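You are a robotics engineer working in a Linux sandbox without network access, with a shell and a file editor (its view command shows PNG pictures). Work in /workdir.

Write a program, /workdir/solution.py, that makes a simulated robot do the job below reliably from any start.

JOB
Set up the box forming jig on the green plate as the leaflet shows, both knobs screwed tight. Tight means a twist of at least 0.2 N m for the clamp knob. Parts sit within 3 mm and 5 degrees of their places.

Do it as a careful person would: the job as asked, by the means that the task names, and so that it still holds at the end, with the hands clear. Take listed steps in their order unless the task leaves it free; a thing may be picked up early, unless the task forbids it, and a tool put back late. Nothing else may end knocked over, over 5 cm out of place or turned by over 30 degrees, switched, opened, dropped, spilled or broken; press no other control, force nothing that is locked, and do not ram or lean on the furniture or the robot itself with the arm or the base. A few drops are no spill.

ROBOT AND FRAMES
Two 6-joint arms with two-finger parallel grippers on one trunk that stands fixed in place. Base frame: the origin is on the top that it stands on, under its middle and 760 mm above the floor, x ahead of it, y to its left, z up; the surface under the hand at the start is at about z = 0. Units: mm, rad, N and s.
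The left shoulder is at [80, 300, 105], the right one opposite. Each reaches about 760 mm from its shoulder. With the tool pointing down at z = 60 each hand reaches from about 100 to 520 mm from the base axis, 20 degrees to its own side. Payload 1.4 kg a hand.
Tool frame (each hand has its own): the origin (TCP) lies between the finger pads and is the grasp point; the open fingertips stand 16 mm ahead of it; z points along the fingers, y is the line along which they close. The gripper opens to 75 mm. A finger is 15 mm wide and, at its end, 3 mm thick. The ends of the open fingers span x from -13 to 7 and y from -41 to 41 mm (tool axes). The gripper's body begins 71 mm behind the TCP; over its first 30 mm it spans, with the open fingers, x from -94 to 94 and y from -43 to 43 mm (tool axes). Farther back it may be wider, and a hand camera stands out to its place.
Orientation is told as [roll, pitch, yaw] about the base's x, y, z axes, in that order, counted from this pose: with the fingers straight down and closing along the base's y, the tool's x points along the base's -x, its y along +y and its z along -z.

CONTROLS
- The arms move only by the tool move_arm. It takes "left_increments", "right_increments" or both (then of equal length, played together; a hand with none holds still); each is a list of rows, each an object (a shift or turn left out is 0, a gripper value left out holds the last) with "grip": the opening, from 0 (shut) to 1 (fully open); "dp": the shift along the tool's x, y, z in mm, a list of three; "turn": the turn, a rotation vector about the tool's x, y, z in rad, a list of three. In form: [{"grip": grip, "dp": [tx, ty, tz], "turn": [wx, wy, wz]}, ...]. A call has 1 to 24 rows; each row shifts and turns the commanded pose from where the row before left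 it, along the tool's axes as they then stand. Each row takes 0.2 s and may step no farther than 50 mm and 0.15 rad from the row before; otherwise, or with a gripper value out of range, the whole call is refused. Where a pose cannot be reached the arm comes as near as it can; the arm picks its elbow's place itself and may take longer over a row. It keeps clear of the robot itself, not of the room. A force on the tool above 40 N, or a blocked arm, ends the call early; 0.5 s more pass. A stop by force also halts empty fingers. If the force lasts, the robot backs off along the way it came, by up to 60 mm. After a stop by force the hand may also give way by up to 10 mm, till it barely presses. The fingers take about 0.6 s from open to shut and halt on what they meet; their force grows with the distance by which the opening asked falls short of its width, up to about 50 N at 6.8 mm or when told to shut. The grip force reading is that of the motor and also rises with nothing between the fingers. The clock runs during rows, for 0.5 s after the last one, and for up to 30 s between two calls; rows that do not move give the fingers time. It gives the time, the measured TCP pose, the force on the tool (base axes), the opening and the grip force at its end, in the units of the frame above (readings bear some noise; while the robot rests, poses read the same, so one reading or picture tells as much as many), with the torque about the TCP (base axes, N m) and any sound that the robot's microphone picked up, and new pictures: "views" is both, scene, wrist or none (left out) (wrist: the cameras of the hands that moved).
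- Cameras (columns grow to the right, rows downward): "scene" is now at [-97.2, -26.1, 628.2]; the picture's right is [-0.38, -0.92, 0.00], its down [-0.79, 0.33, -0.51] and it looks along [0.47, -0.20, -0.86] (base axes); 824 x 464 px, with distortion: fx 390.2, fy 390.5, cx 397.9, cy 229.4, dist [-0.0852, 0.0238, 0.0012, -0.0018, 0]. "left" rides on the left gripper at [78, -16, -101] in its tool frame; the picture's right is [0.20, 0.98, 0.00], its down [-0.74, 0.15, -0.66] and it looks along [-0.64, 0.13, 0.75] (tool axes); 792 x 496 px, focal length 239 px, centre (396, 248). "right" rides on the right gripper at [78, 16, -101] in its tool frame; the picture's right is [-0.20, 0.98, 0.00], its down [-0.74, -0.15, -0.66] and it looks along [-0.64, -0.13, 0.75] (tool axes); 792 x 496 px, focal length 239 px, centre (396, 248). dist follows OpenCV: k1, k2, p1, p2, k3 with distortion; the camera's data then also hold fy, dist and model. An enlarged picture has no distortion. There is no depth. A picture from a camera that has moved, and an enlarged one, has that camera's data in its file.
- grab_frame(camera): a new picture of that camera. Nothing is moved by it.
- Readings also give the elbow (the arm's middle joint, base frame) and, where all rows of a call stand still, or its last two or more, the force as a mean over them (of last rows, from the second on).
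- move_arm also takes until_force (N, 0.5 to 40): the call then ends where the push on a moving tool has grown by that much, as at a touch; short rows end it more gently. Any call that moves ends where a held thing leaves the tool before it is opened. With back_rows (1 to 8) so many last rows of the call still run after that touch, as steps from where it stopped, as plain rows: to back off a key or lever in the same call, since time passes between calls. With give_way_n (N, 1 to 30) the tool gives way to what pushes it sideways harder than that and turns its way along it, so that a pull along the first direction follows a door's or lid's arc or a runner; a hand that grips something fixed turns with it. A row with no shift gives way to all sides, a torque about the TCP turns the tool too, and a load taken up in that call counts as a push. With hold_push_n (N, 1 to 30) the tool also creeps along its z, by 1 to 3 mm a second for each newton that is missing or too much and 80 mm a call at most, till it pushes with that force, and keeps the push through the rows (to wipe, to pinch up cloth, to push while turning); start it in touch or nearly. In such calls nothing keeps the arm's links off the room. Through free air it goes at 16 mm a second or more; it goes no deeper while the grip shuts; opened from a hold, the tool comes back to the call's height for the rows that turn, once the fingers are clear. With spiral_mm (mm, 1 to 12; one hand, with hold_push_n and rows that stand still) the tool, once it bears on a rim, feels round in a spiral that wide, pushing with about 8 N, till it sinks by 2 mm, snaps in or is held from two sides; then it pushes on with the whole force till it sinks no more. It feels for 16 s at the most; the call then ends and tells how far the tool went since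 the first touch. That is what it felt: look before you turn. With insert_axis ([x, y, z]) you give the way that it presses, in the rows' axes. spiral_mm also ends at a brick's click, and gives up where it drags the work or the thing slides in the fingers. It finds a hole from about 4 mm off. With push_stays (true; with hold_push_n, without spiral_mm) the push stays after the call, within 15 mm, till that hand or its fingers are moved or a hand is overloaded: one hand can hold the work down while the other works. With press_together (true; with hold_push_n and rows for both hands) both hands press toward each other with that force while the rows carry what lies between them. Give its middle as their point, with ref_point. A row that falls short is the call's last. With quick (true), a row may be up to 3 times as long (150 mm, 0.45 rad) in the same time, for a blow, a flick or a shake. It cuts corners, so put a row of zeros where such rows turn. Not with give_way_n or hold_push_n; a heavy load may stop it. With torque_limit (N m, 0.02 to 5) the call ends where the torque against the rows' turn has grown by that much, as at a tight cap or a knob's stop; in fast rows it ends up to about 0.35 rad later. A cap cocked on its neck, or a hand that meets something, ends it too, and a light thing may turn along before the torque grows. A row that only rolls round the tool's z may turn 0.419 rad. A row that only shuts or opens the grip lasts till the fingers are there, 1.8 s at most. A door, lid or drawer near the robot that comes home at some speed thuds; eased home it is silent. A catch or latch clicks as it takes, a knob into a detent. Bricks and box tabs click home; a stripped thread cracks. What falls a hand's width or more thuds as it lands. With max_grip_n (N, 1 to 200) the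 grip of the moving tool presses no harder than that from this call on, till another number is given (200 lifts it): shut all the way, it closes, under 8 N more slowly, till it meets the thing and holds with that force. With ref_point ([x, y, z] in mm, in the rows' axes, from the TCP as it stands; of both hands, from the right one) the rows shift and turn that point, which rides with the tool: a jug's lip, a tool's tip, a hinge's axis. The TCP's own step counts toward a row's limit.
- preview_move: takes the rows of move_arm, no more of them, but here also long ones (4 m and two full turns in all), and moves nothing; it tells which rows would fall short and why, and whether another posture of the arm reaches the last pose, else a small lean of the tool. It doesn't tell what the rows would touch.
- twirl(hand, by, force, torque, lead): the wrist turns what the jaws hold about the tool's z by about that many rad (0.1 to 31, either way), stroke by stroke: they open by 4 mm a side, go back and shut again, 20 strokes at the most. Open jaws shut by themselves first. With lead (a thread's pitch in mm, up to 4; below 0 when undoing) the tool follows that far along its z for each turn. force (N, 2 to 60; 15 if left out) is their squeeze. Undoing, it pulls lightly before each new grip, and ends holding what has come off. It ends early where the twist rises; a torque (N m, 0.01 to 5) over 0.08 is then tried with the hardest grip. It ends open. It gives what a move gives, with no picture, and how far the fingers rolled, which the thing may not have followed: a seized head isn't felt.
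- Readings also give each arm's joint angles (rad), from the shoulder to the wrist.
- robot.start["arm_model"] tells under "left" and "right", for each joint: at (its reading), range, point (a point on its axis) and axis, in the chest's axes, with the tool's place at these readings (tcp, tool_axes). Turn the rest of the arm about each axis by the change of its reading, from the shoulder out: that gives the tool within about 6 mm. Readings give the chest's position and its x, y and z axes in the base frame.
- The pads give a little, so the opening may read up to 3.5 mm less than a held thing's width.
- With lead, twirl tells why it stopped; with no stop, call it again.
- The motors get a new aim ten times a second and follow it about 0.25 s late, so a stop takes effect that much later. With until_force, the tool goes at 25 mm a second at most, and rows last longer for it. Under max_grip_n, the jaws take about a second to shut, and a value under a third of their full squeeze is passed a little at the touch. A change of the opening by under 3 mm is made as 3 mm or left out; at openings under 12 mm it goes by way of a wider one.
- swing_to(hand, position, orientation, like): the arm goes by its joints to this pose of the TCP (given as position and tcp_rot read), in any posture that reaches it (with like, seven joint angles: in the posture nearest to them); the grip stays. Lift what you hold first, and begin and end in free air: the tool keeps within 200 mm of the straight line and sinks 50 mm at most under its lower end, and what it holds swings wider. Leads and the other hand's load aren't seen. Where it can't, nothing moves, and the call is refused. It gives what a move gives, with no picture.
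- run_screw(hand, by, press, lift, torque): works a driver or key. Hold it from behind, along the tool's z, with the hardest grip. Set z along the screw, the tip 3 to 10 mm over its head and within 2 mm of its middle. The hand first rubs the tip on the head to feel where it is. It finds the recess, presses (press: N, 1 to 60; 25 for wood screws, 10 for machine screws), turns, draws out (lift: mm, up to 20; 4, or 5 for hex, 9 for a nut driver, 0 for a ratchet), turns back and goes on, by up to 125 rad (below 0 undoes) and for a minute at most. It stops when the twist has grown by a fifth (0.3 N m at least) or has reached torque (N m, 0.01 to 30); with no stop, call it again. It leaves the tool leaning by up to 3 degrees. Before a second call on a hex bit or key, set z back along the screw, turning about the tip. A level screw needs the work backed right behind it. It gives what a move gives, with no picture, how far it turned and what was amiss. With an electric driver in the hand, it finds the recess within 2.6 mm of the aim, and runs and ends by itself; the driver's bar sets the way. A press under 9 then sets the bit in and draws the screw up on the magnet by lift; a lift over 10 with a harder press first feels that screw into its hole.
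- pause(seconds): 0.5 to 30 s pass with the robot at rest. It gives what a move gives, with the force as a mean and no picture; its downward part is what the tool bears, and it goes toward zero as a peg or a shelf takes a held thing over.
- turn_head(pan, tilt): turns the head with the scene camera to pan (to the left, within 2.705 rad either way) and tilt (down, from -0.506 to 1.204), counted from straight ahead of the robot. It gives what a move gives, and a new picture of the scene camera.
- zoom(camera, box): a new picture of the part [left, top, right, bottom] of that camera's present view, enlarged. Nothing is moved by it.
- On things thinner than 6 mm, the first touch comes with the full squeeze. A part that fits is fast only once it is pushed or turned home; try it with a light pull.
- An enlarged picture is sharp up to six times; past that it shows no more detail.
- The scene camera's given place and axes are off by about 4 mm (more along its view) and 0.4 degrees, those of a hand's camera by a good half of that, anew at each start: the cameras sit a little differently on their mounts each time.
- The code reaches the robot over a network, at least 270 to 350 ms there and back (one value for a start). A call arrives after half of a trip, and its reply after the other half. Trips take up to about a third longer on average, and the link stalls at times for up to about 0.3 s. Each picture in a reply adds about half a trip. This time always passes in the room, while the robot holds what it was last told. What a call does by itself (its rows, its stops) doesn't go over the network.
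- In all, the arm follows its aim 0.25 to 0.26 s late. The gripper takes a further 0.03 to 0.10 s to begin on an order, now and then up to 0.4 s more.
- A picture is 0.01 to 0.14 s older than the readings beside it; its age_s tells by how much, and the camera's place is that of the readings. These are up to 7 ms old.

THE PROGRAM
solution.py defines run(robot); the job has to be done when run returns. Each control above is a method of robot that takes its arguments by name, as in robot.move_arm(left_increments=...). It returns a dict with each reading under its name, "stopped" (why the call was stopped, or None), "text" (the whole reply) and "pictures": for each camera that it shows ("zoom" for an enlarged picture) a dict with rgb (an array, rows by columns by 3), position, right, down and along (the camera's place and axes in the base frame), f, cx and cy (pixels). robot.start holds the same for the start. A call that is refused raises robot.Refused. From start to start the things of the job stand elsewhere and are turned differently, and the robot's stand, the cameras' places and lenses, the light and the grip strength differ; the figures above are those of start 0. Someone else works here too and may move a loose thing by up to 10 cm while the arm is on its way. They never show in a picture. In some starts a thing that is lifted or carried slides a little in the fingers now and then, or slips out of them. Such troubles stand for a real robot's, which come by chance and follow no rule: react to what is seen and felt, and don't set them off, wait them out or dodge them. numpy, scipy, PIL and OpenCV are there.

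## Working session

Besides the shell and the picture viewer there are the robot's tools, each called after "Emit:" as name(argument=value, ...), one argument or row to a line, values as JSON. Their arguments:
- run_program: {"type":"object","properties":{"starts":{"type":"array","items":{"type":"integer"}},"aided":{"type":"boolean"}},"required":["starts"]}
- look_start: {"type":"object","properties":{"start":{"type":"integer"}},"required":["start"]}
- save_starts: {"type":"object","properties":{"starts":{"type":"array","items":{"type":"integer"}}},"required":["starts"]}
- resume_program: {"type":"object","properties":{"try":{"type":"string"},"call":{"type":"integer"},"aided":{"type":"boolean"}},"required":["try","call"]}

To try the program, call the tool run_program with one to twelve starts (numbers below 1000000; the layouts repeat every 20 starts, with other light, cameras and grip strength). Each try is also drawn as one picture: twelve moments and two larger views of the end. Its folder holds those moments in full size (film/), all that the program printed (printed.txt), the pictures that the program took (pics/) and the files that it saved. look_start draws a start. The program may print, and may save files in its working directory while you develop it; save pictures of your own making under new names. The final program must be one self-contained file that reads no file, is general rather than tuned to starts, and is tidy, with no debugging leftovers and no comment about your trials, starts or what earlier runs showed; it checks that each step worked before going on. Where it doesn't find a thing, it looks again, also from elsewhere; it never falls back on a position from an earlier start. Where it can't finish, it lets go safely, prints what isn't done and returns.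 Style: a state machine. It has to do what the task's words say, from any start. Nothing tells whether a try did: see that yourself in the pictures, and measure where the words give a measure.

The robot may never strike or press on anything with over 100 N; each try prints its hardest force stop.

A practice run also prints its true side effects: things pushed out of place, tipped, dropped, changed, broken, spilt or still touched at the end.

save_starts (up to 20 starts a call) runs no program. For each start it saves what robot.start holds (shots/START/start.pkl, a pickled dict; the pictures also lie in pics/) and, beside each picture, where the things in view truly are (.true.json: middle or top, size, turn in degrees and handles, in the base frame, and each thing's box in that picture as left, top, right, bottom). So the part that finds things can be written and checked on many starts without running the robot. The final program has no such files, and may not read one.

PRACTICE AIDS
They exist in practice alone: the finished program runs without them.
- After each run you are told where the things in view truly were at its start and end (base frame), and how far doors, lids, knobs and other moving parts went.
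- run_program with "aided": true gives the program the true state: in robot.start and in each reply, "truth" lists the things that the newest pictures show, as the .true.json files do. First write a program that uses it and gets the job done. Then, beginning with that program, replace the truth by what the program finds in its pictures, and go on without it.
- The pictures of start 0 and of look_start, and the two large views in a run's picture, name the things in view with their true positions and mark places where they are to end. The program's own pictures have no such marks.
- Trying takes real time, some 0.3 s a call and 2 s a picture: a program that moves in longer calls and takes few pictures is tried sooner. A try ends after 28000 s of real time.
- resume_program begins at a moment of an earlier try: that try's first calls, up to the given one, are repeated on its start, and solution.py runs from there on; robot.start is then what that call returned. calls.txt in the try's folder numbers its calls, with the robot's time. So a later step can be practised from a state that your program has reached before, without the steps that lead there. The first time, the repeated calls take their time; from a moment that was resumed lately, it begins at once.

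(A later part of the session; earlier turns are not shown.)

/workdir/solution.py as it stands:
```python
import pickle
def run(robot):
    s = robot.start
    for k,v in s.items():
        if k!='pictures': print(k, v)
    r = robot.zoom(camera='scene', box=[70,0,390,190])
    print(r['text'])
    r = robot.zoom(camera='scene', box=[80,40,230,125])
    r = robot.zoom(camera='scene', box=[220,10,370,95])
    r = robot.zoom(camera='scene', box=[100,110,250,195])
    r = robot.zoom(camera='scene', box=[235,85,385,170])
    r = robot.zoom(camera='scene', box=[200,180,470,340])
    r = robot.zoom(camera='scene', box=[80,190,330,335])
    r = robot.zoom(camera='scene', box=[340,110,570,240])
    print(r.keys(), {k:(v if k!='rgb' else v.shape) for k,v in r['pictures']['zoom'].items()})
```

View /workdir/out/leaf.png

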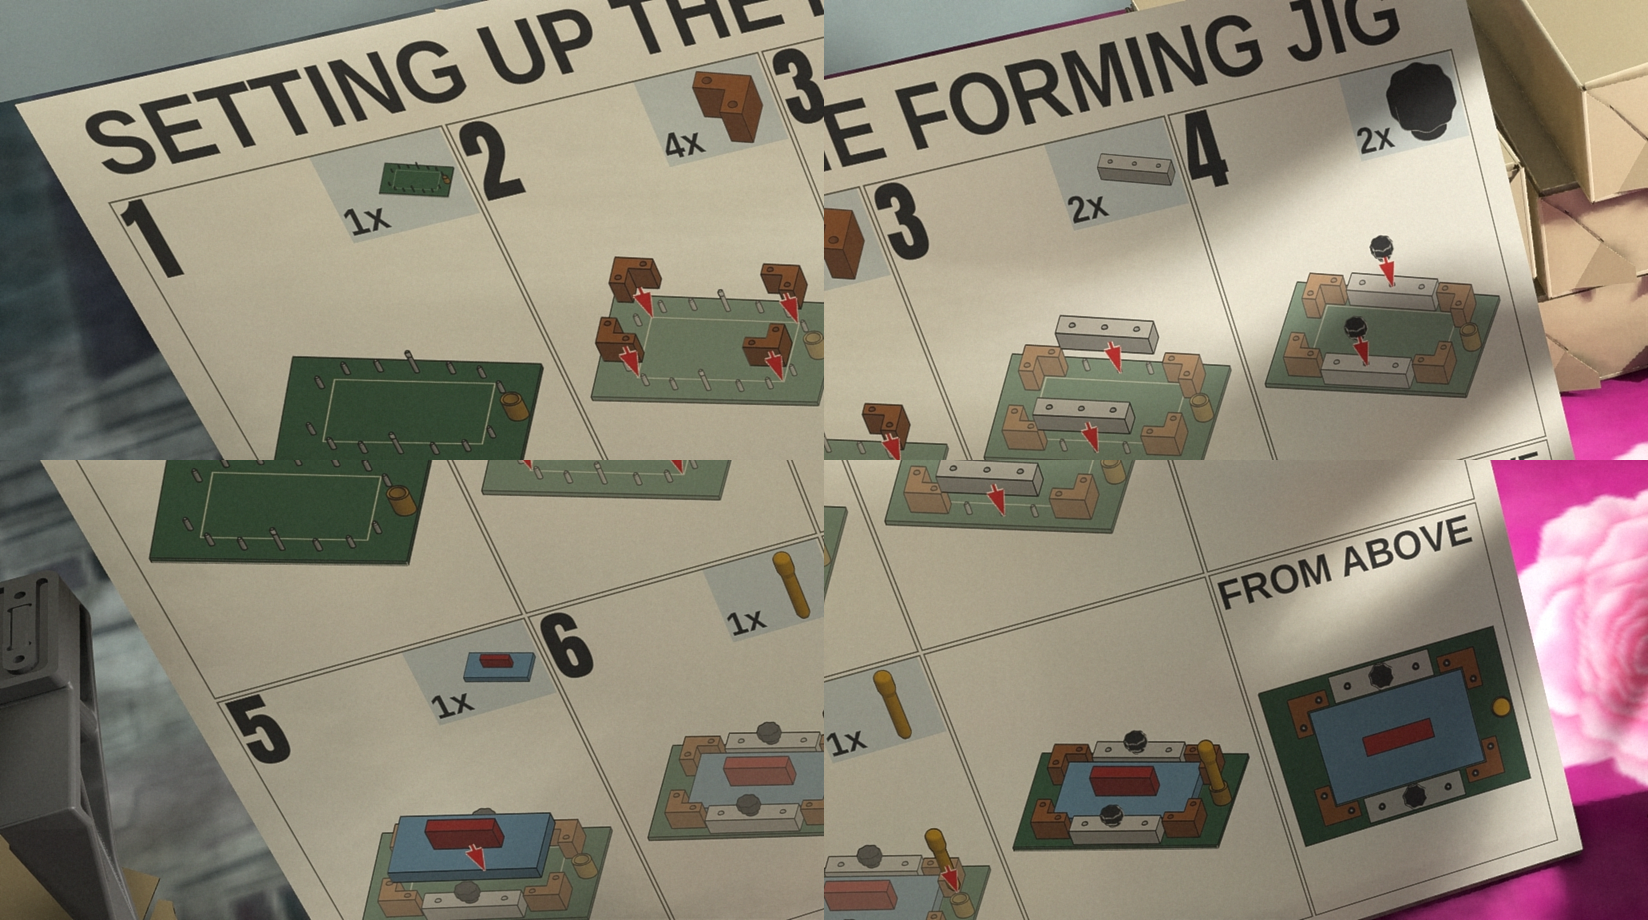

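View /workdir/out/s0.png

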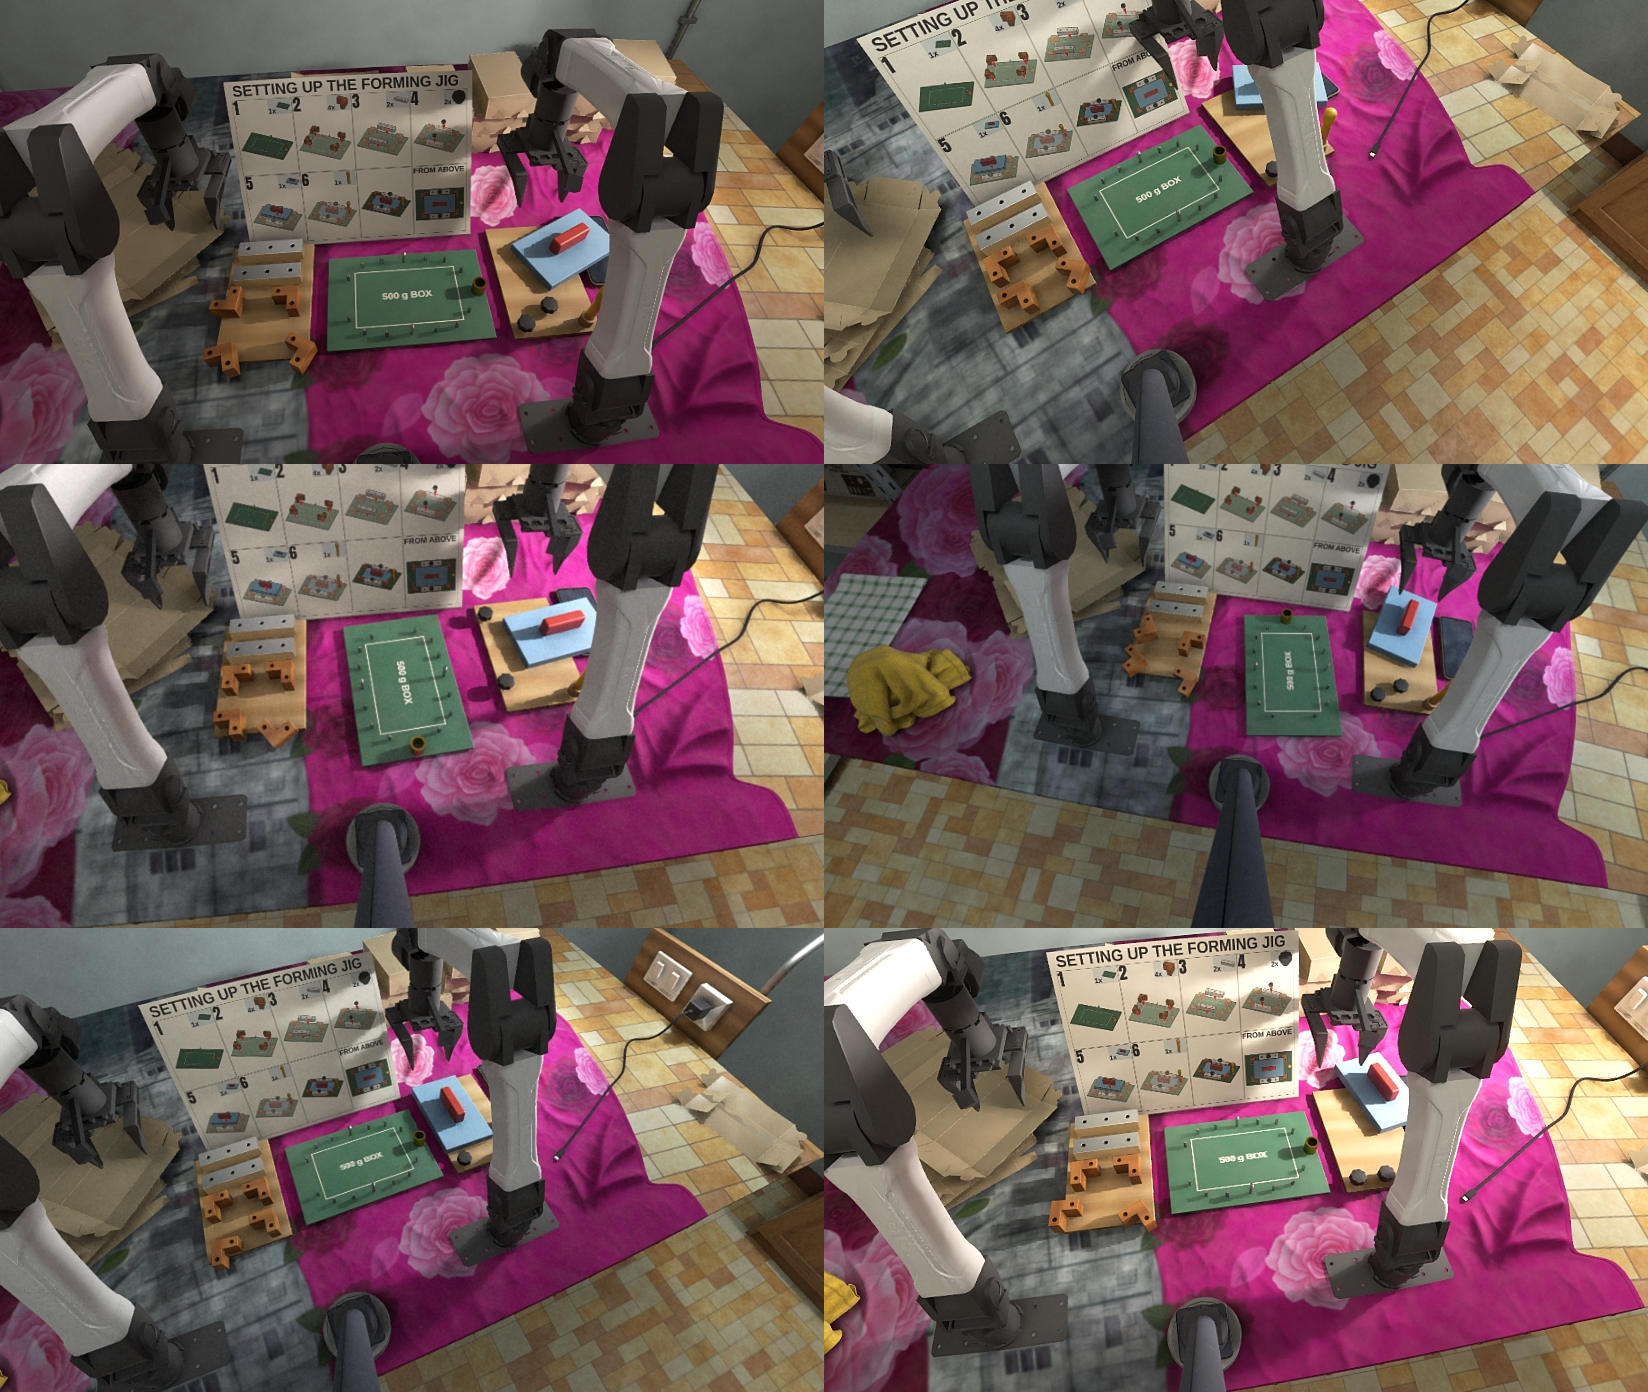

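View /workdir/out/s1.png

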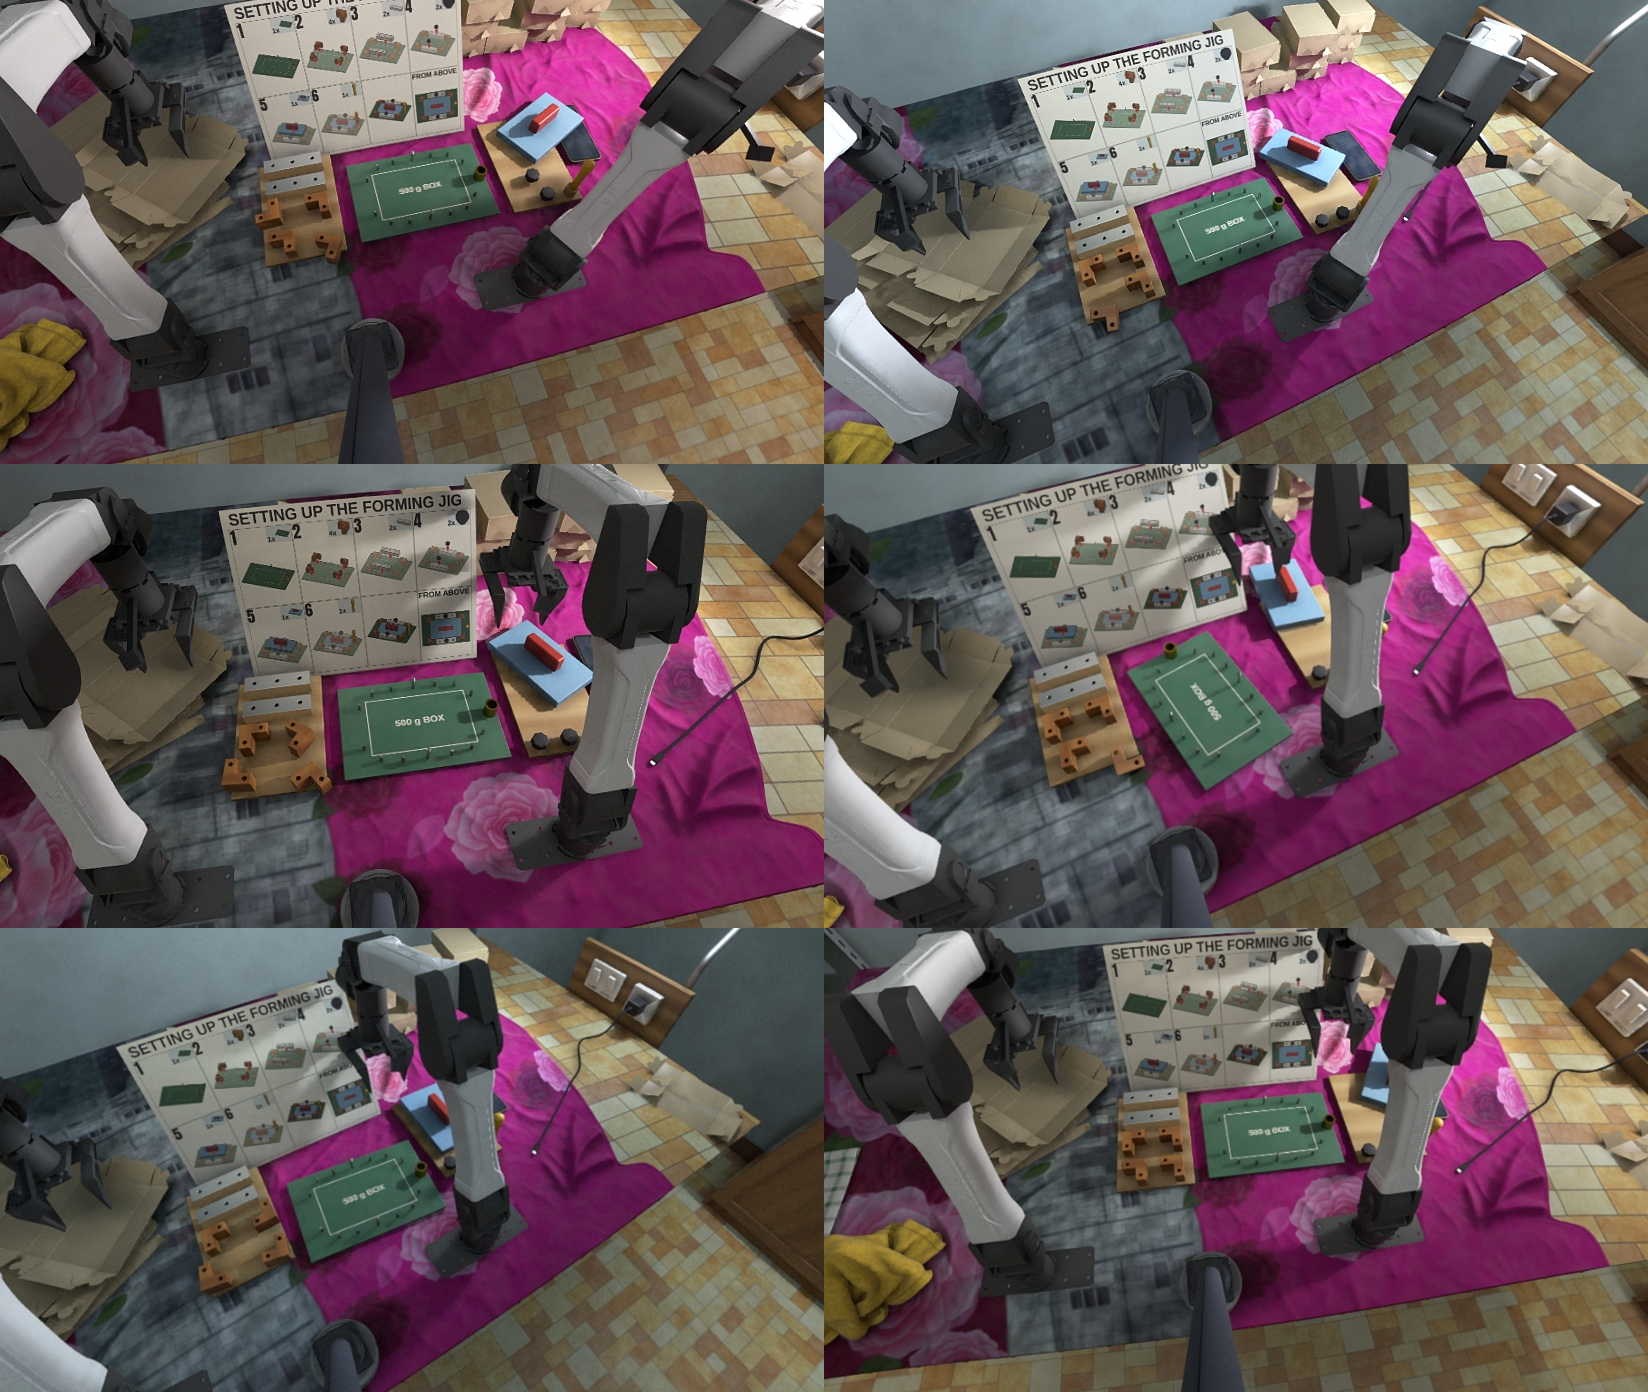

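View /workdir/out/s2.png

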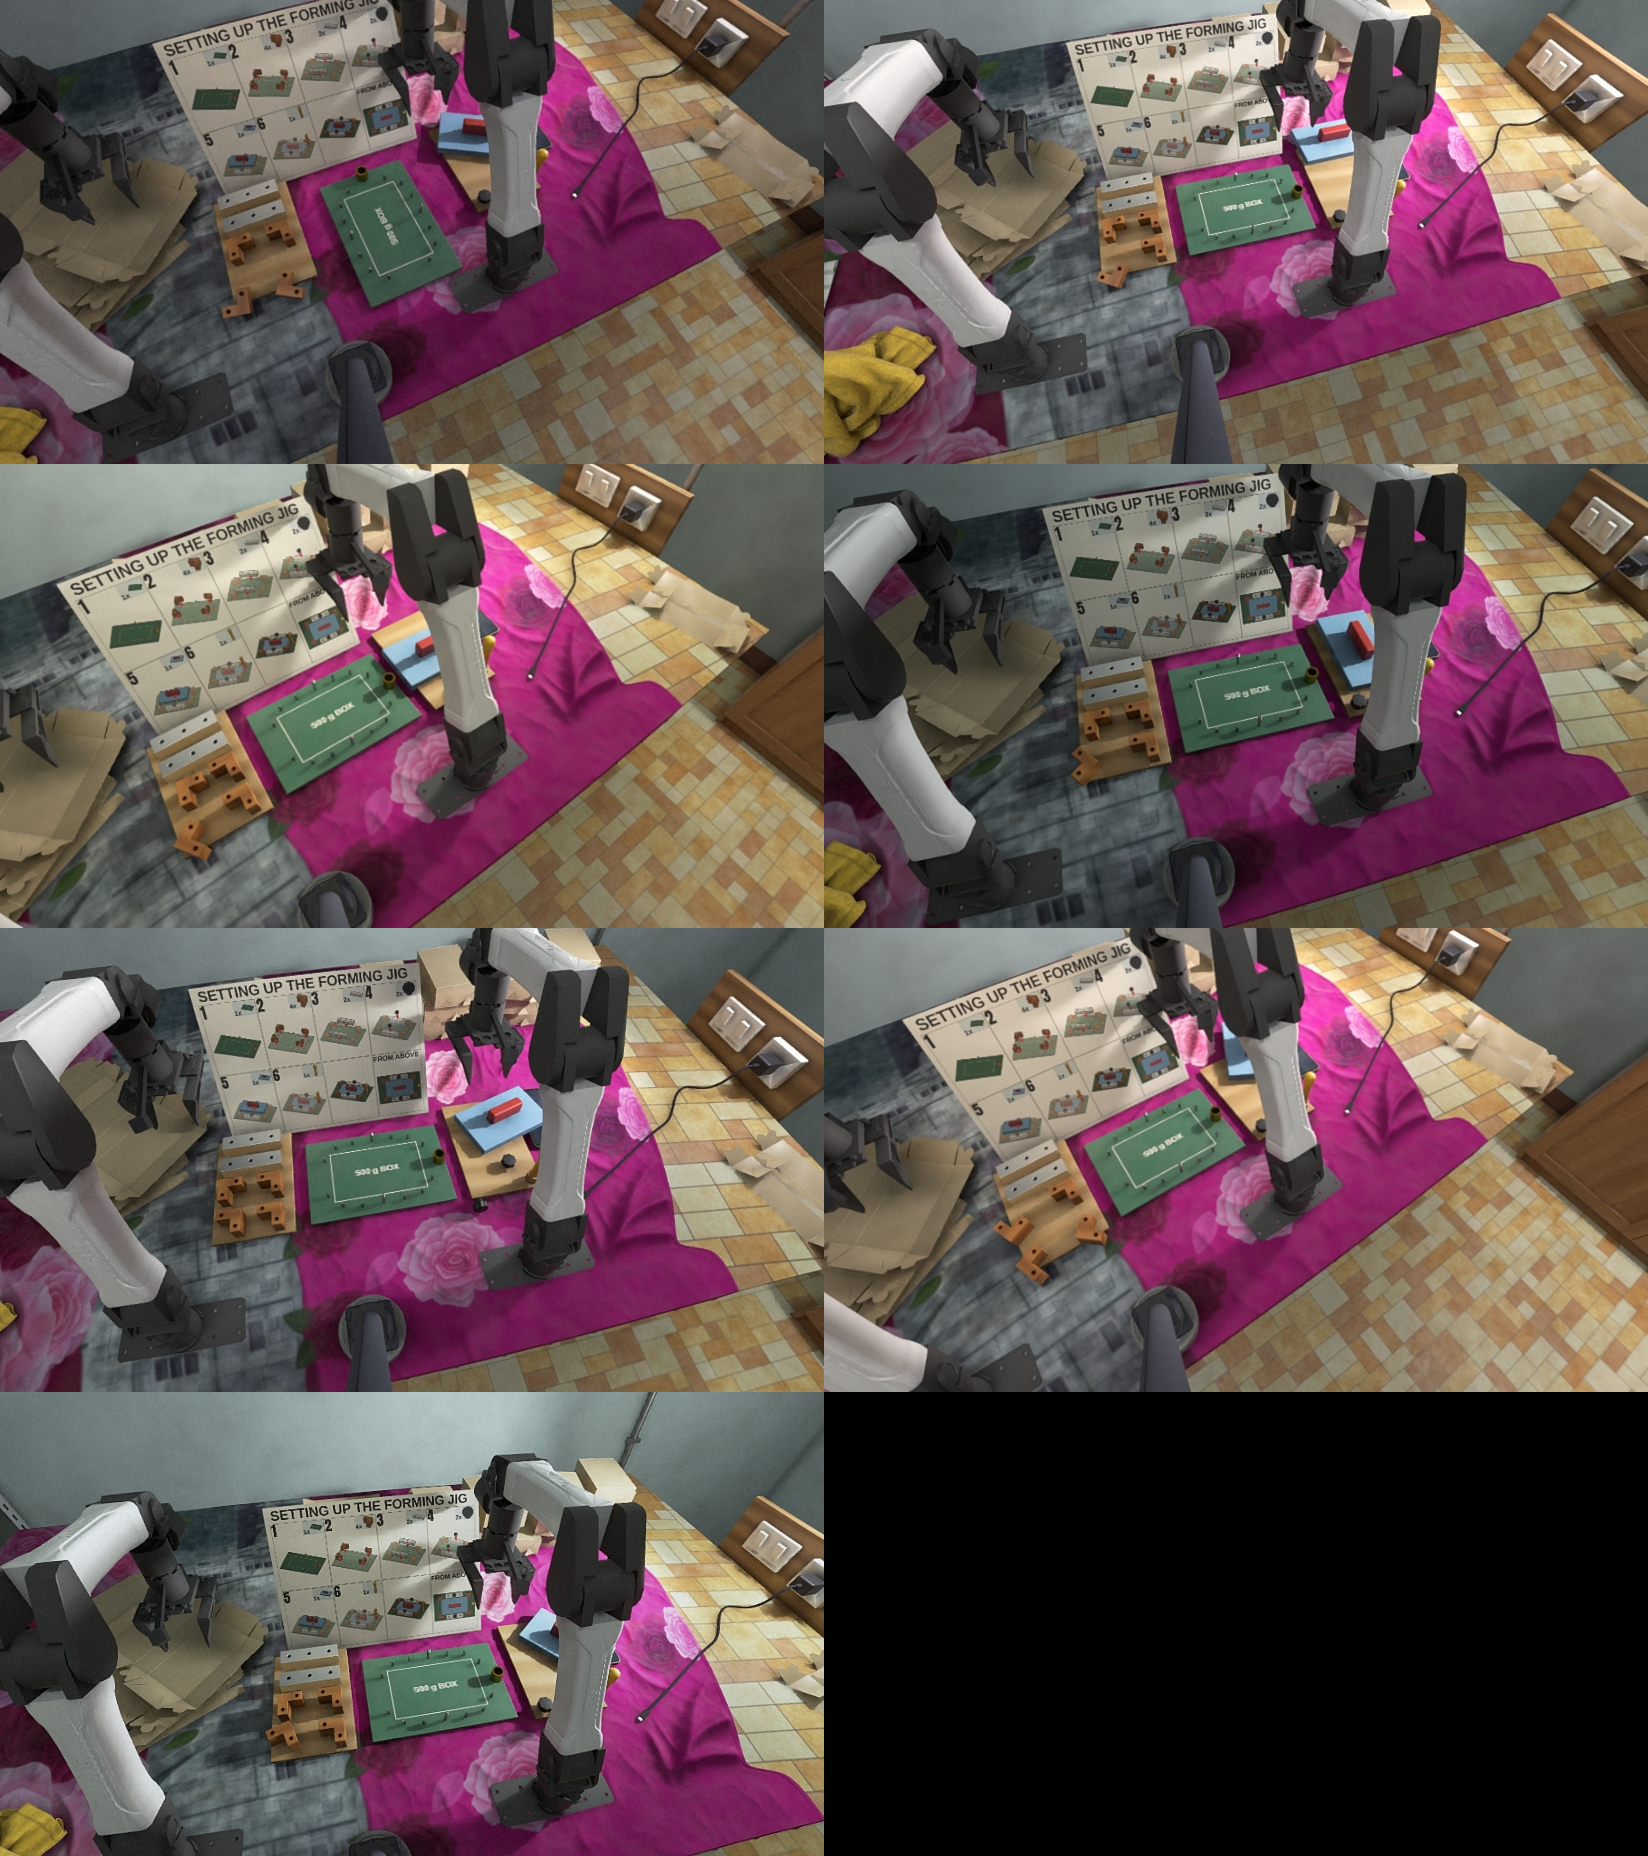

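```bash
cd /workdir; python3 - <<'EOF'
import pickle
for s in range(20):
    st=pickle.load(open(f'shots/{s}/start.pkl','rb'))
    print(s,[(c,p['rgb'].shape[:2],p['f'],p['cx'],p['cy'],p.get('dist')) for c,p in st['pictures'].items()])
st=pickle.load(open(f'shots/7/start.pkl','rb'))
print(st['text']); print(st['arm_model']['right'])
EOF
cat > dev/base.py <<'EOF'
import math, pickle, time
import numpy as np
import cv2
from scipy.spatial.transform import Rotation as Rot
R0 = np.diag([-1.0, 1.0, -1.0])
def rotv(v): return cv2.Rodrigues(np.asarray(v, float))[0]
def logr(R): return Rot.from_matrix(R).as_rotvec()
def rz(a): return rotv([0, 0, a])
def pose(R=None, p=(0, 0, 0)):
    T = np.eye(4)
    if R is not None: T[:3, :3] = R
    T[:3, 3] = p
    return T
def inv(T): return pose(T[:3, :3].T, -T[:3, :3].T @ T[:3, 3])
def down(p, yaw=0.0): return pose(rz(yaw) @ R0, p)
def read_pose(r, h): return pose(Rot.from_euler('xyz', r[h + '_tcp_rot']).as_matrix() @ R0, r[h + '_position'])
def rows_to(A, B, step=25.0, turn=0.12, n=1):
    w = logr(A[:3, :3].T @ B[:3, :3]); d = B[:3, 3] - A[:3, 3]
    n = max(n, int(np.ceil(np.linalg.norm(d) / step)), int(np.ceil(np.linalg.norm(w) / turn)))
    rows = []; R = A[:3, :3]
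    for i in range(n):
        rows.append({'dp': (R.T @ d / n).tolist(), 'turn': (w / n).tolist()})
        R = R @ rotv(w / n)
    return rows
class Log:
    def __init__(s, robot):
        s.r = robot; s.log = [('start', {}, robot.start)]; s.start = robot.start; s.last = robot.start; s.Refused = robot.Refused
    def __getattr__(s, name):
        def f(**k):
            r = getattr(s.r, name)(**k)
            s.log.append((name, k, r))
            if 'left_position' in r or 'right_position' in r: s.last = {**s.last, **r}
            return r
        return f
    def save(s): pickle.dump(s.log, open('log.pkl', 'wb'))
EOF
cat > dev/exp1.py <<'EOF'
def run(robot):
    R = Log(robot)
    try: go(R)
    finally: R.save()
def go(R):
    cmd = {h: read_pose(R.start, h) for h in ('left', 'right')}
    def mv(h, T, **k):
        rows = rows_to(cmd[h], T, 40)
        while rows:
            r = R.move_arm(**{h + '_increments': rows[:24]}, **k); rows = rows[24:]
        cmd[h] = T
        M = read_pose(r, h)
        print(h, r['t'], 'cmd', T[:3, 3].round(1), 'err', (M[:3, 3] - T[:3, 3]).round(1), np.degrees(logr(M[:3, :3] @ T[:3, :3].T)).round(2), r[h + '_ft_force'], r['stopped'])
        return r
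    r = mv('right', down([380, -297, 200]))
    print(r['text'])
    mv('right', down([200, -620, 200], -1.1))
    r = R.turn_head(pan=-0.35, tilt=1.0)
    print(r['text'])
    p = r['pictures']['scene']
    def zoom_at(cam, p, X, zf):
        d = np.array(X) - p['position']
        u = p['cx'] + p['f'] * (d @ p['right']) / (d @ p['along']); v = p['cy'] + p['f'] * (d @ p['down']) / (d @ p['along'])
        H, W = p['rgb'].shape[:2]
        w, h = W / zf / 2, H / zf / 2
        u = np.clip(u, w, W - w); v = np.clip(v, h, H - h)
        return R.zoom(camera=cam, box=[float(u - w), float(v - h), float(u + w), float(v + h)])
    zoom_at('scene', p, [290, -155, 8], 3.8)
    for X in ([330, -100, 8], [330, -215, 8], [250, -100, 8], [250, -215, 8], [250, 85, 25], [360, 85, 25], [213, -400, 40], [397, -461, 30]):
        zoom_at('scene', p, X, 6)
    mv('right', down([260, -400, 200], 0))
    r = mv('right', down([260, -400, 140], 0), views='wrist')
    r = mv('right', down([300, -300, 150], 0), views='wrist')
    r = mv('right', down([300, -155, 150], 0), views='wrist')
    r = mv('right', down([300, -155, 80], 0), views='wrist')
    for i in range(10):
        mv('right', cmd['right'] @ pose(None, [1, 0, 0]))
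    for i in range(10):
        mv('right', cmd['right'] @ pose(None, [-1, 0, 0]))
    for i in range(10):
        mv('right', cmd['right'] @ pose(None, [0, 1, 0]))
    for i in range(10):
        mv('right', cmd['right'] @ pose(None, [0, -1, 0]))
    r = mv('right', down([300, -155, 80], 0.8), views='wrist')
    r = mv('right', down([300, -155, 80], 1.57), views='wrist')
    r = mv('right', down([300, -155, 80], 2.3), views='wrist')
    r = mv('right', down([300, -155, 80], 0.8), views='wrist')
    r = mv('right', down([300, -155, 80], -0.8), views='wrist')
    r = mv('right', down([300, -155, 80], -1.3), views='wrist')
    r = mv('right', down([300, -155, 80], 0), views='wrist')
    for g in (0.75, 0.5, 0.3, 0.0, 1.0):
        r = R.move_arm(right_increments=[{'grip': g}], views='wrist')
        print(r['right_grip_width'], r['right_grasp_force'], r['right_position'], r['t'])
    mv('left', down([380, 297, 150], 0))
    mv('left', down([260, 85, 150], 0), views='wrist')
    mv('left', down([260, 85, 85], 0), views='wrist')
    mv('left', down([260, 85, 85], -1.57), views='wrist')
    mv('left', down([350, 85, 85], -1.57), views='wrist')
    r = R.preview_move(left_increments=[{'dp': [0, 0, -50]}, {'dp': [-300, 0, 0]}]); print(r['text'])
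EOF
cat dev/base.py dev/exp1.py > solution.py
```

```text
0 [('scene', (464, 824), 390.2, 397.9, 229.4, array([-0.0852,  0.0238,  0.0012, -0.0018,  0.    ])), ('right', (496, 792), 239.3, 396.0, 248.0, None), ('left', (496, 792), 239.3, 396.0, 248.0, None)]
1 [('scene', (464, 824), 421.2, 397.9, 229.4, array([-0.0852,  0.0238,  0.0012, -0.0018,  0.    ])), ('right', (496, 792), 239.3, 396.0, 248.0, None), ('left', (496, 792), 239.3, 396.0, 248.0, None)]
2 [('scene', (464, 824), 425.7, 397.9, 229.4, array([-0.0852,  0.0238,  0.0012, -0.0018,  0.    ])), ('right', (496, 792), 239.3, 396.0, 248.0, None), ('left', (496, 792), 239.3, 396.0, 248.0, None)]
3 [('scene', (464, 824), 416.0, 397.9, 229.4, array([-0.0852,  0.0238,  0.0012, -0.0018,  0.    ])), ('right', (496, 792), 239.3, 396.0, 248.0, None), ('left', (496, 792), 239.3, 396.0, 248.0, None)]
4 [('scene', (464, 824), 348.5, 397.9, 229.4, array([-0.0852,  0.0238,  0.0012, -0.0018,  0.    ])), ('right', (496, 792), 239.3, 396.0, 248.0, None), ('left', (496, 792), 239.3, 396.0, 248.0, None)]
5 [('scene', (464, 824), 372.2, 397.9, 229.4, array([-0.0852,  0.0238,  0.0012, -0.0018,  0.    ])), ('right', (496, 792), 239.3, 396.0, 248.0, None), ('left', (496, 792), 239.3, 396.0, 248.0, None)]
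6 [('scene', (464, 824), 407.6, 397.9, 229.4, array([-0.0852,  0.0238,  0.0012, -0.0018,  0.    ])), ('right', (496, 792), 239.3, 396.0, 248.0, None), ('left', (496, 792), 239.3, 396.0, 248.0, None)]
7 [('scene', (464, 824), 368.0, 397.9, 229.4, array([-0.0852,  0.0238,  0.0012, -0.0018,  0.    ])), ('right', (496, 792), 239.3, 396.0, 248.0, None), ('left', (496, 792), 239.3, 396.0, 248.0, None)]
8 [('scene', (464, 824), 358.4, 397.9, 229.4, array([-0.0852,  0.0238,  0.0012, -0.0018,  0.    ])), ('right', (496, 792), 239.3, 396.0, 248.0, None), ('left', (496, 792), 239.3, 396.0, 248.0, None)]
9 [('scene', (464, 824), 429.4, 397.9, 229.4, array([-0.0852,  0.0238,  0.0012, -0.0018,  0.    ])), ('right', (496, 792), 239.3, 396.0, 248.0, None), ('left', (496, 792), 239.3, 396.0, 248.0, None)]
10 [('scene', (464, 824), 403.5, 397.9, 229.4, array([-0.0852,  0.0238,  0.0012, -0.0018,  0.    ])), ('right', (496, 792), 239.3, 396.0, 248.0, None), ('left', (496, 792), 239.3, 396.0, 248.0, None)]
11 [('scene', (464, 824), 360.3, 397.9, 229.4, array([-0.0852,  0.0238,  0.0012, -0.0018,  0.    ])), ('right', (496, 792), 239.3, 396.0, 248.0, None), ('left', (496, 792), 239.3, 396.0, 248.0, None)]
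12 [('scene', (464, 824), 355.3, 397.9, 229.4, array([-0.0852,  0.0238,  0.0012, -0.0018,  0.    ])), ('right', (496, 792), 239.3, 396.0, 248.0, None), ('left', (496, 792), 239.3, 396.0, 248.0, None)]
13 [('scene', (464, 824), 371.4, 397.9, 229.4, array([-0.0852,  0.0238,  0.0012, -0.0018,  0.    ])), ('right', (496, 792), 239.3, 396.0, 248.0, None), ('left', (496, 792), 239.3, 396.0, 248.0, None)]
14 [('scene', (464, 824), 337.5, 397.9, 229.4, array([-0.0852,  0.0238,  0.0012, -0.0018,  0.    ])), ('right', (496, 792), 239.3, 396.0, 248.0, None), ('left', (496, 792), 239.3, 396.0, 248.0, None)]
15 [('scene', (464, 824), 403.8, 397.9, 229.4, array([-0.0852,  0.0238,  0.0012, -0.0018,  0.    ])), ('right', (496, 792), 239.3, 396.0, 248.0, None), ('left', (496, 792), 239.3, 396.0, 248.0, None)]
16 [('scene', (464, 824), 399.6, 397.9, 229.4, array([-0.0852,  0.0238,  0.0012, -0.0018,  0.    ])), ('right', (496, 792), 239.3, 396.0, 248.0, None), ('left', (496, 792), 239.3, 396.0, 248.0, None)]
17 [('scene', (464, 824), 371.2, 397.9, 229.4, array([-0.0852,  0.0238,  0.0012, -0.0018,  0.    ])), ('right', (496, 792), 239.3, 396.0, 248.0, None), ('left', (496, 792), 239.3, 396.0, 248.0, None)]
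18 [('scene', (464, 824), 367.0, 397.9, 229.4, array([-0.0852,  0.0238,  0.0012, -0.0018,  0.    ])), ('right', (496, 792), 239.3, 396.0, 248.0, None), ('left', (496, 792), 239.3, 396.0, 248.0, None)]
19 [('scene', (464, 824), 374.3, 397.9, 229.4, array([-0.0852,  0.0238,  0.0012, -0.0018,  0.    ])), ('right', (496, 792), 239.3, 396.0, 248.0, None), ('left', (496, 792), 239.3, 396.0, 248.0, None)]
t: 0.0
left_position: [399.2, 296.7, 118.3]
left_tcp_rot: [-0.004, 0.016, 0.0]
left_ft_force: [1.4, -1.2, 0.6]
left_wrist_torque: [-0.04, 0.01, -0.01]
left_grip_width: 75.1
left_grasp_force: 0.1
left_joint angles: [0.007, 0.45, 0.0, 1.3, 1.405, 1.567, 0.007]
left_elbow: [194.9, 299.0, 343.2]
right_position: [193.6, -625.2, 120.2]
right_tcp_rot: [-0.011, 0.002, -0.003]
right_ft_force: [0.8, -0.1, -0.5]
right_wrist_torque: [-0.01, 0.04, 0.0]
right_grip_width: 75.1
right_grasp_force: 0.1
right_joint angles: [-1.068, 0.375, 0.0, 1.398, 1.36, 1.578, -1.065]
right_elbow: [116.0, -402.0, 351.0]
chest position: [0.2, -0.1, 104.9]
chest axes: [[1.0, 0.0, 0.0], [0.0, 1.0, 0.0], [0.0, 0.0, 1.0]]
head pan, tilt: [-0.23, 1.096]
{'at': [-1.06849, 0.3749, 0.0, 1.39766, 1.36031, 1.57743, -1.06413], 'range': [[-2.58309, 3.01942], [-1.53589, 2.05949], [0.0, 0.0], [0.03491, 3.05433], [-1.53589, 1.53589], [0.03491, 3.10669], [-2.05949, 2.05949]], 'point': [[60.0, -300.0, -40.9], [69.7, -317.5, 0.0], [69.7, -317.5, 0.0], [116.2, -402.2, 245.7], [237.5, -623.2, 255.4], [256.9, -658.4, 181.7], [237.8, -624.1, 146.1]], 'axis': [[0.0, 0.0, 1.0], [0.8765, 0.4815, 0.0], [0.0, 0.0, 0.0], [0.8765, 0.4815, 0.0], [0.8765, 0.4815, 0.0], [-0.4814, 0.8764, -0.0087], [-0.0016, -0.0108, -0.9999]], 'slides': [False, False, False, False, False, False, False], 'tcp': [193.6, -625.3, 15.2], 'tool_axes': [[-1.0, 0.0043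, 0.0016], [0.0043, 0.9999, -0.0108], [-0.0016, -0.0108, -0.9999]]}
```

Emit:
run_program(
  starts=[12],
  aided=true,
)

```text
start 12: the program ran to its end; ended at 103 s after 75 calls; force stops 0; side effects: none; picture: runs/003_start12/film.png
truly, at the start (base frame, mm): jig plate middle [290.0, -155.0, 19.0], turned -90.0 degrees; corner block middle [220.0, 121.0, 23.0], turned -90.0 degrees; corner block middle [220.0, 49.0, 23.0], turned -90.0 degrees; corner block middle [286.0, 121.0, 23.0], turned 0.0 degrees; corner block middle [286.0, 49.0, 23.0], turned -90.0 degrees; side fence middle [344.0, 85.0, 20.0], turned -90.0 degrees; side fence middle [397.0, 85.0, 20.0], turned -90.0 degrees; former block middle [397.0, -461.0, 34.0], turned 149.0 degrees; creasing stick middle [213.0, -447.0, 59.0], turned -90.0 degrees; clamp knob middle [213.0, -341.0, 19.0], turned -90.0 degrees; front wall middle [392.0, 258.0, 20.0], turned to 13.0 degrees (shut 90.0, open 0.0); front wall middle [372.0, 312.0, 14.0], turned to -0.0 degrees (shut 90.0, open 0.0); box blank middle [442.0, 318.0, 16.0], turned -130.0 degrees; near lid corner tab middle [393.0, 249.0, 3.0], turned to 0.0 degrees (shut 90.0, open 0.0); near front hook tab middle [314.0, 328.0, 30.0], turned to 36.0 degrees (shut 90.0, open 0.0); near lid corner tab middle [384.0, 245.0, 2.0], turned to 0.0 degrees (shut 90.0, open 0.0)
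truly, at the end (base frame, mm): jig plate middle [290.0, -155.0, 19.0], turned -90.0 degrees; corner block middle [220.0, 121.0, 23.0], turned -90.0 degrees; corner block middle [220.0, 49.0, 23.0], turned -90.0 degrees; corner block middle [286.0, 121.0, 23.0], turned 0.0 degrees; corner block middle [286.0, 49.0, 23.0], turned -90.0 degrees; side fence middle [344.0, 85.0, 20.0], turned -90.0 degrees; side fence middle [397.0, 85.0, 20.0], turned -90.0 degrees; former block middle [397.0, -461.0, 34.0], turned 149.0 degrees; creasing stick middle [213.0, -447.0, 59.0], turned -90.0 degrees; clamp knob middle [213.0, -341.0, 19.0], turned -90.0 degrees; jig block board middle [305.0, 85.0, 4.0], turned -90.0 degrees; near lid corner tab middle [350.0, 242.0, 1.0], turned to 0.0 degrees (shut 90.0, open 0.0); far front hook tab middle [476.0, 192.0, 26.0], turned to 20.0 degrees (shut 90.0, open 0.0); near lid corner tab middle [384.0, 245.0, 2.0], turned to 0.0 degrees (shut 90.0, open 0.0); near lid corner tab middle [393.0, 249.0, 3.0], turned to 0.0 degrees (shut 90.0, open 0.0); far front hook tab middle [405.0, 250.0, 12.0], turned to -0.0 degrees (shut 90.0, open 0.0)
truly, parts that move: front wall turns from 90 (shut) to 0 (open) degrees: 13 at the start, 13 to 13 on the way, 13 at the end; front wall turns from 90 (shut) to 0 (open) degrees: -0 at the start, -0 to -0 on the way, -0 at the end; near lid corner tab turns from 90 (shut) to 0 (open) degrees: 0 at the start, 0 to 0 on the way, 0 at the end; near front hook tab turns from 90 (shut) to 0 (open) degrees: 36 at the start, 36 to 36 on the way, 36 at the end; near lid corner tab turns from 90 (shut) to 0 (open) degrees: 0 at the start, 0 to 0 on the way, 0 at the end; far front hook tab turns from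 90 (shut) to 0 (open) degrees: -0 at the start, -0 to 20 on the way, 20 at the end; near lid corner tab turns from 90 (shut) to 0 (open) degrees: 0 at the start, 0 to 0 on the way, 0 at the end; near lid corner tab turns from 90 (shut) to 0 (open) degrees: 0 at the start, 0 to 0 on the way, 0 at the end
-1.3, -0.5] None
right 54.2 cmd [ 300. -146.   80.] err [-15.8  28.2 -48.2] [0.38 0.53 4.3 ] [0.0, -0.9, 0.2] None
right 55.3 cmd [ 300. -147.   80.] err [-15.8  28.5 -48. ] [0.38 0.53 4.3 ] [3.5, 1.9, -0.5] None
right 56.4 cmd [ 300. -148.   80.] err [-15.5  28.9 -48.5] [0.38 0.53 4.3 ] [0.2, -0.7, -0.7] None
right 57.5 cmd [ 300. -149.   80.] err [-15.6  29.9 -48.5] [0.38 0.53 4.3 ] [0.9, -0.5, -0.5] None
right 58.6 cmd [ 300. -150.   80.] err [-16.5  29.7 -49.1] [0.2  0.81 4.3 ] [0.3, 1.0, 0.1] None
right 59.6 cmd [ 300. -151.   80.] err [-16.5  30.4 -49.2] [0.14 0.81 4.53] [-0.3, -0.4, -1.1] None
right 60.7 cmd [ 300. -152.   80.] err [-15.7  30.1 -48.7] [0.2 0.7 4.3] [1.9, 0.6, -0.7] None
right 61.8 cmd [ 300. -153.   80.] err [-15.2  30.  -48.8] [0.2 0.7 4.3] [1.4, 2.3, -0.4] None
right 62.9 cmd [ 300. -154.   80.] err [-15.3  30.1 -48.5] [0.2 0.7 4.3] [-0.2, 0.6, -0.2] None
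right 64.0 cmd [ 300. -155.   80.] err [-16.3  29.8 -49.3] [0.2  0.81 4.41] [1.3, 0.0, -0.8] None
right 66.3 cmd [ 300. -155.   80.] err [-14.9  27.3 -49. ] [-0.19  0.56  4.18] [-1.1, -1.2, -2.0] None
right 68.9 cmd [ 300. -155.   80.] err [-15.3  27.9 -49.8] [-0.31  0.79  3.95] [0.1, 0.5, -0.1] None
right 71.3 cmd [ 300. -155.   80.] err [-13.4  27.8 -49.1] [-0.27  0.7   3.61] [1.1, 3.6, 0.8] None
right 75.0 cmd [ 300. -155.   80.] err [-15.6  28.1 -49.1] [-0.05  0.2   4.58] [-1.6, -0.5, 0.5] None
right 78.8 cmd [ 300. -155.   80.] err [-15.4  27.5 -49.9] [-0.55  0.76  4.41] [-2.5, 0.3, -1.5] None
right 81.1 cmd [ 300. -155.   80.] err [-14.9  28.7 -49.3] [-0.32  0.44  4.3 ] [3.5, 0.3, -0.6] None
right 84.3 cmd [ 300. -155.   80.] err [-14.7  27.5 -48. ] [0.05 0.29 3.78] [-2.8, -3.4, 0.4] None
56.0 0.2 [284.2, -127.3, 32.6] 85.8
38.0 0.1 [285.7, -126.9, 32.9] 87.3
22.9 0.1 [286.1, -126.8, 32.8] 88.8
0.0 38.7 [284.3, -127.7, 31.6] 90.2
74.8 0.2 [284.5, -127.4, 31.7] 91.9
left 93.4 cmd [380. 297. 150.] err [1.1 0.3 0.5] [-0.   -0.11 -0.11] [4.6, -0.2, 2.1] None
left 95.7 cmd [260.  85. 150.] err [1.2 0.  4. ] [-0.29  0.12 -0.29] [-2.4, 2.6, -1.9] None
left 97.1 cmd [260.  85.  85.] err [ 2.7 -3.2  3. ] [-0.52 -0.17 -0.12] [2.4, -0.1, 1.7] None
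left 101.0 cmd [260.  85.  85.] err [ 2.   0.1 -0.8] [0.29 0.29 0.29] [0.4, -0.5, -0.4] None
left 102.7 cmd [350.  85.  85.] err [0.4 0.1 0.4] [ 0.11  0.   -0.06] [-4.9, 3.5, -2.1] None
left hand would fall short: row 2 (row 2: the arm would meet the other arm; short by 263.0 mm and 0.0 rad; no clear posture reaches the last pose from here)
```

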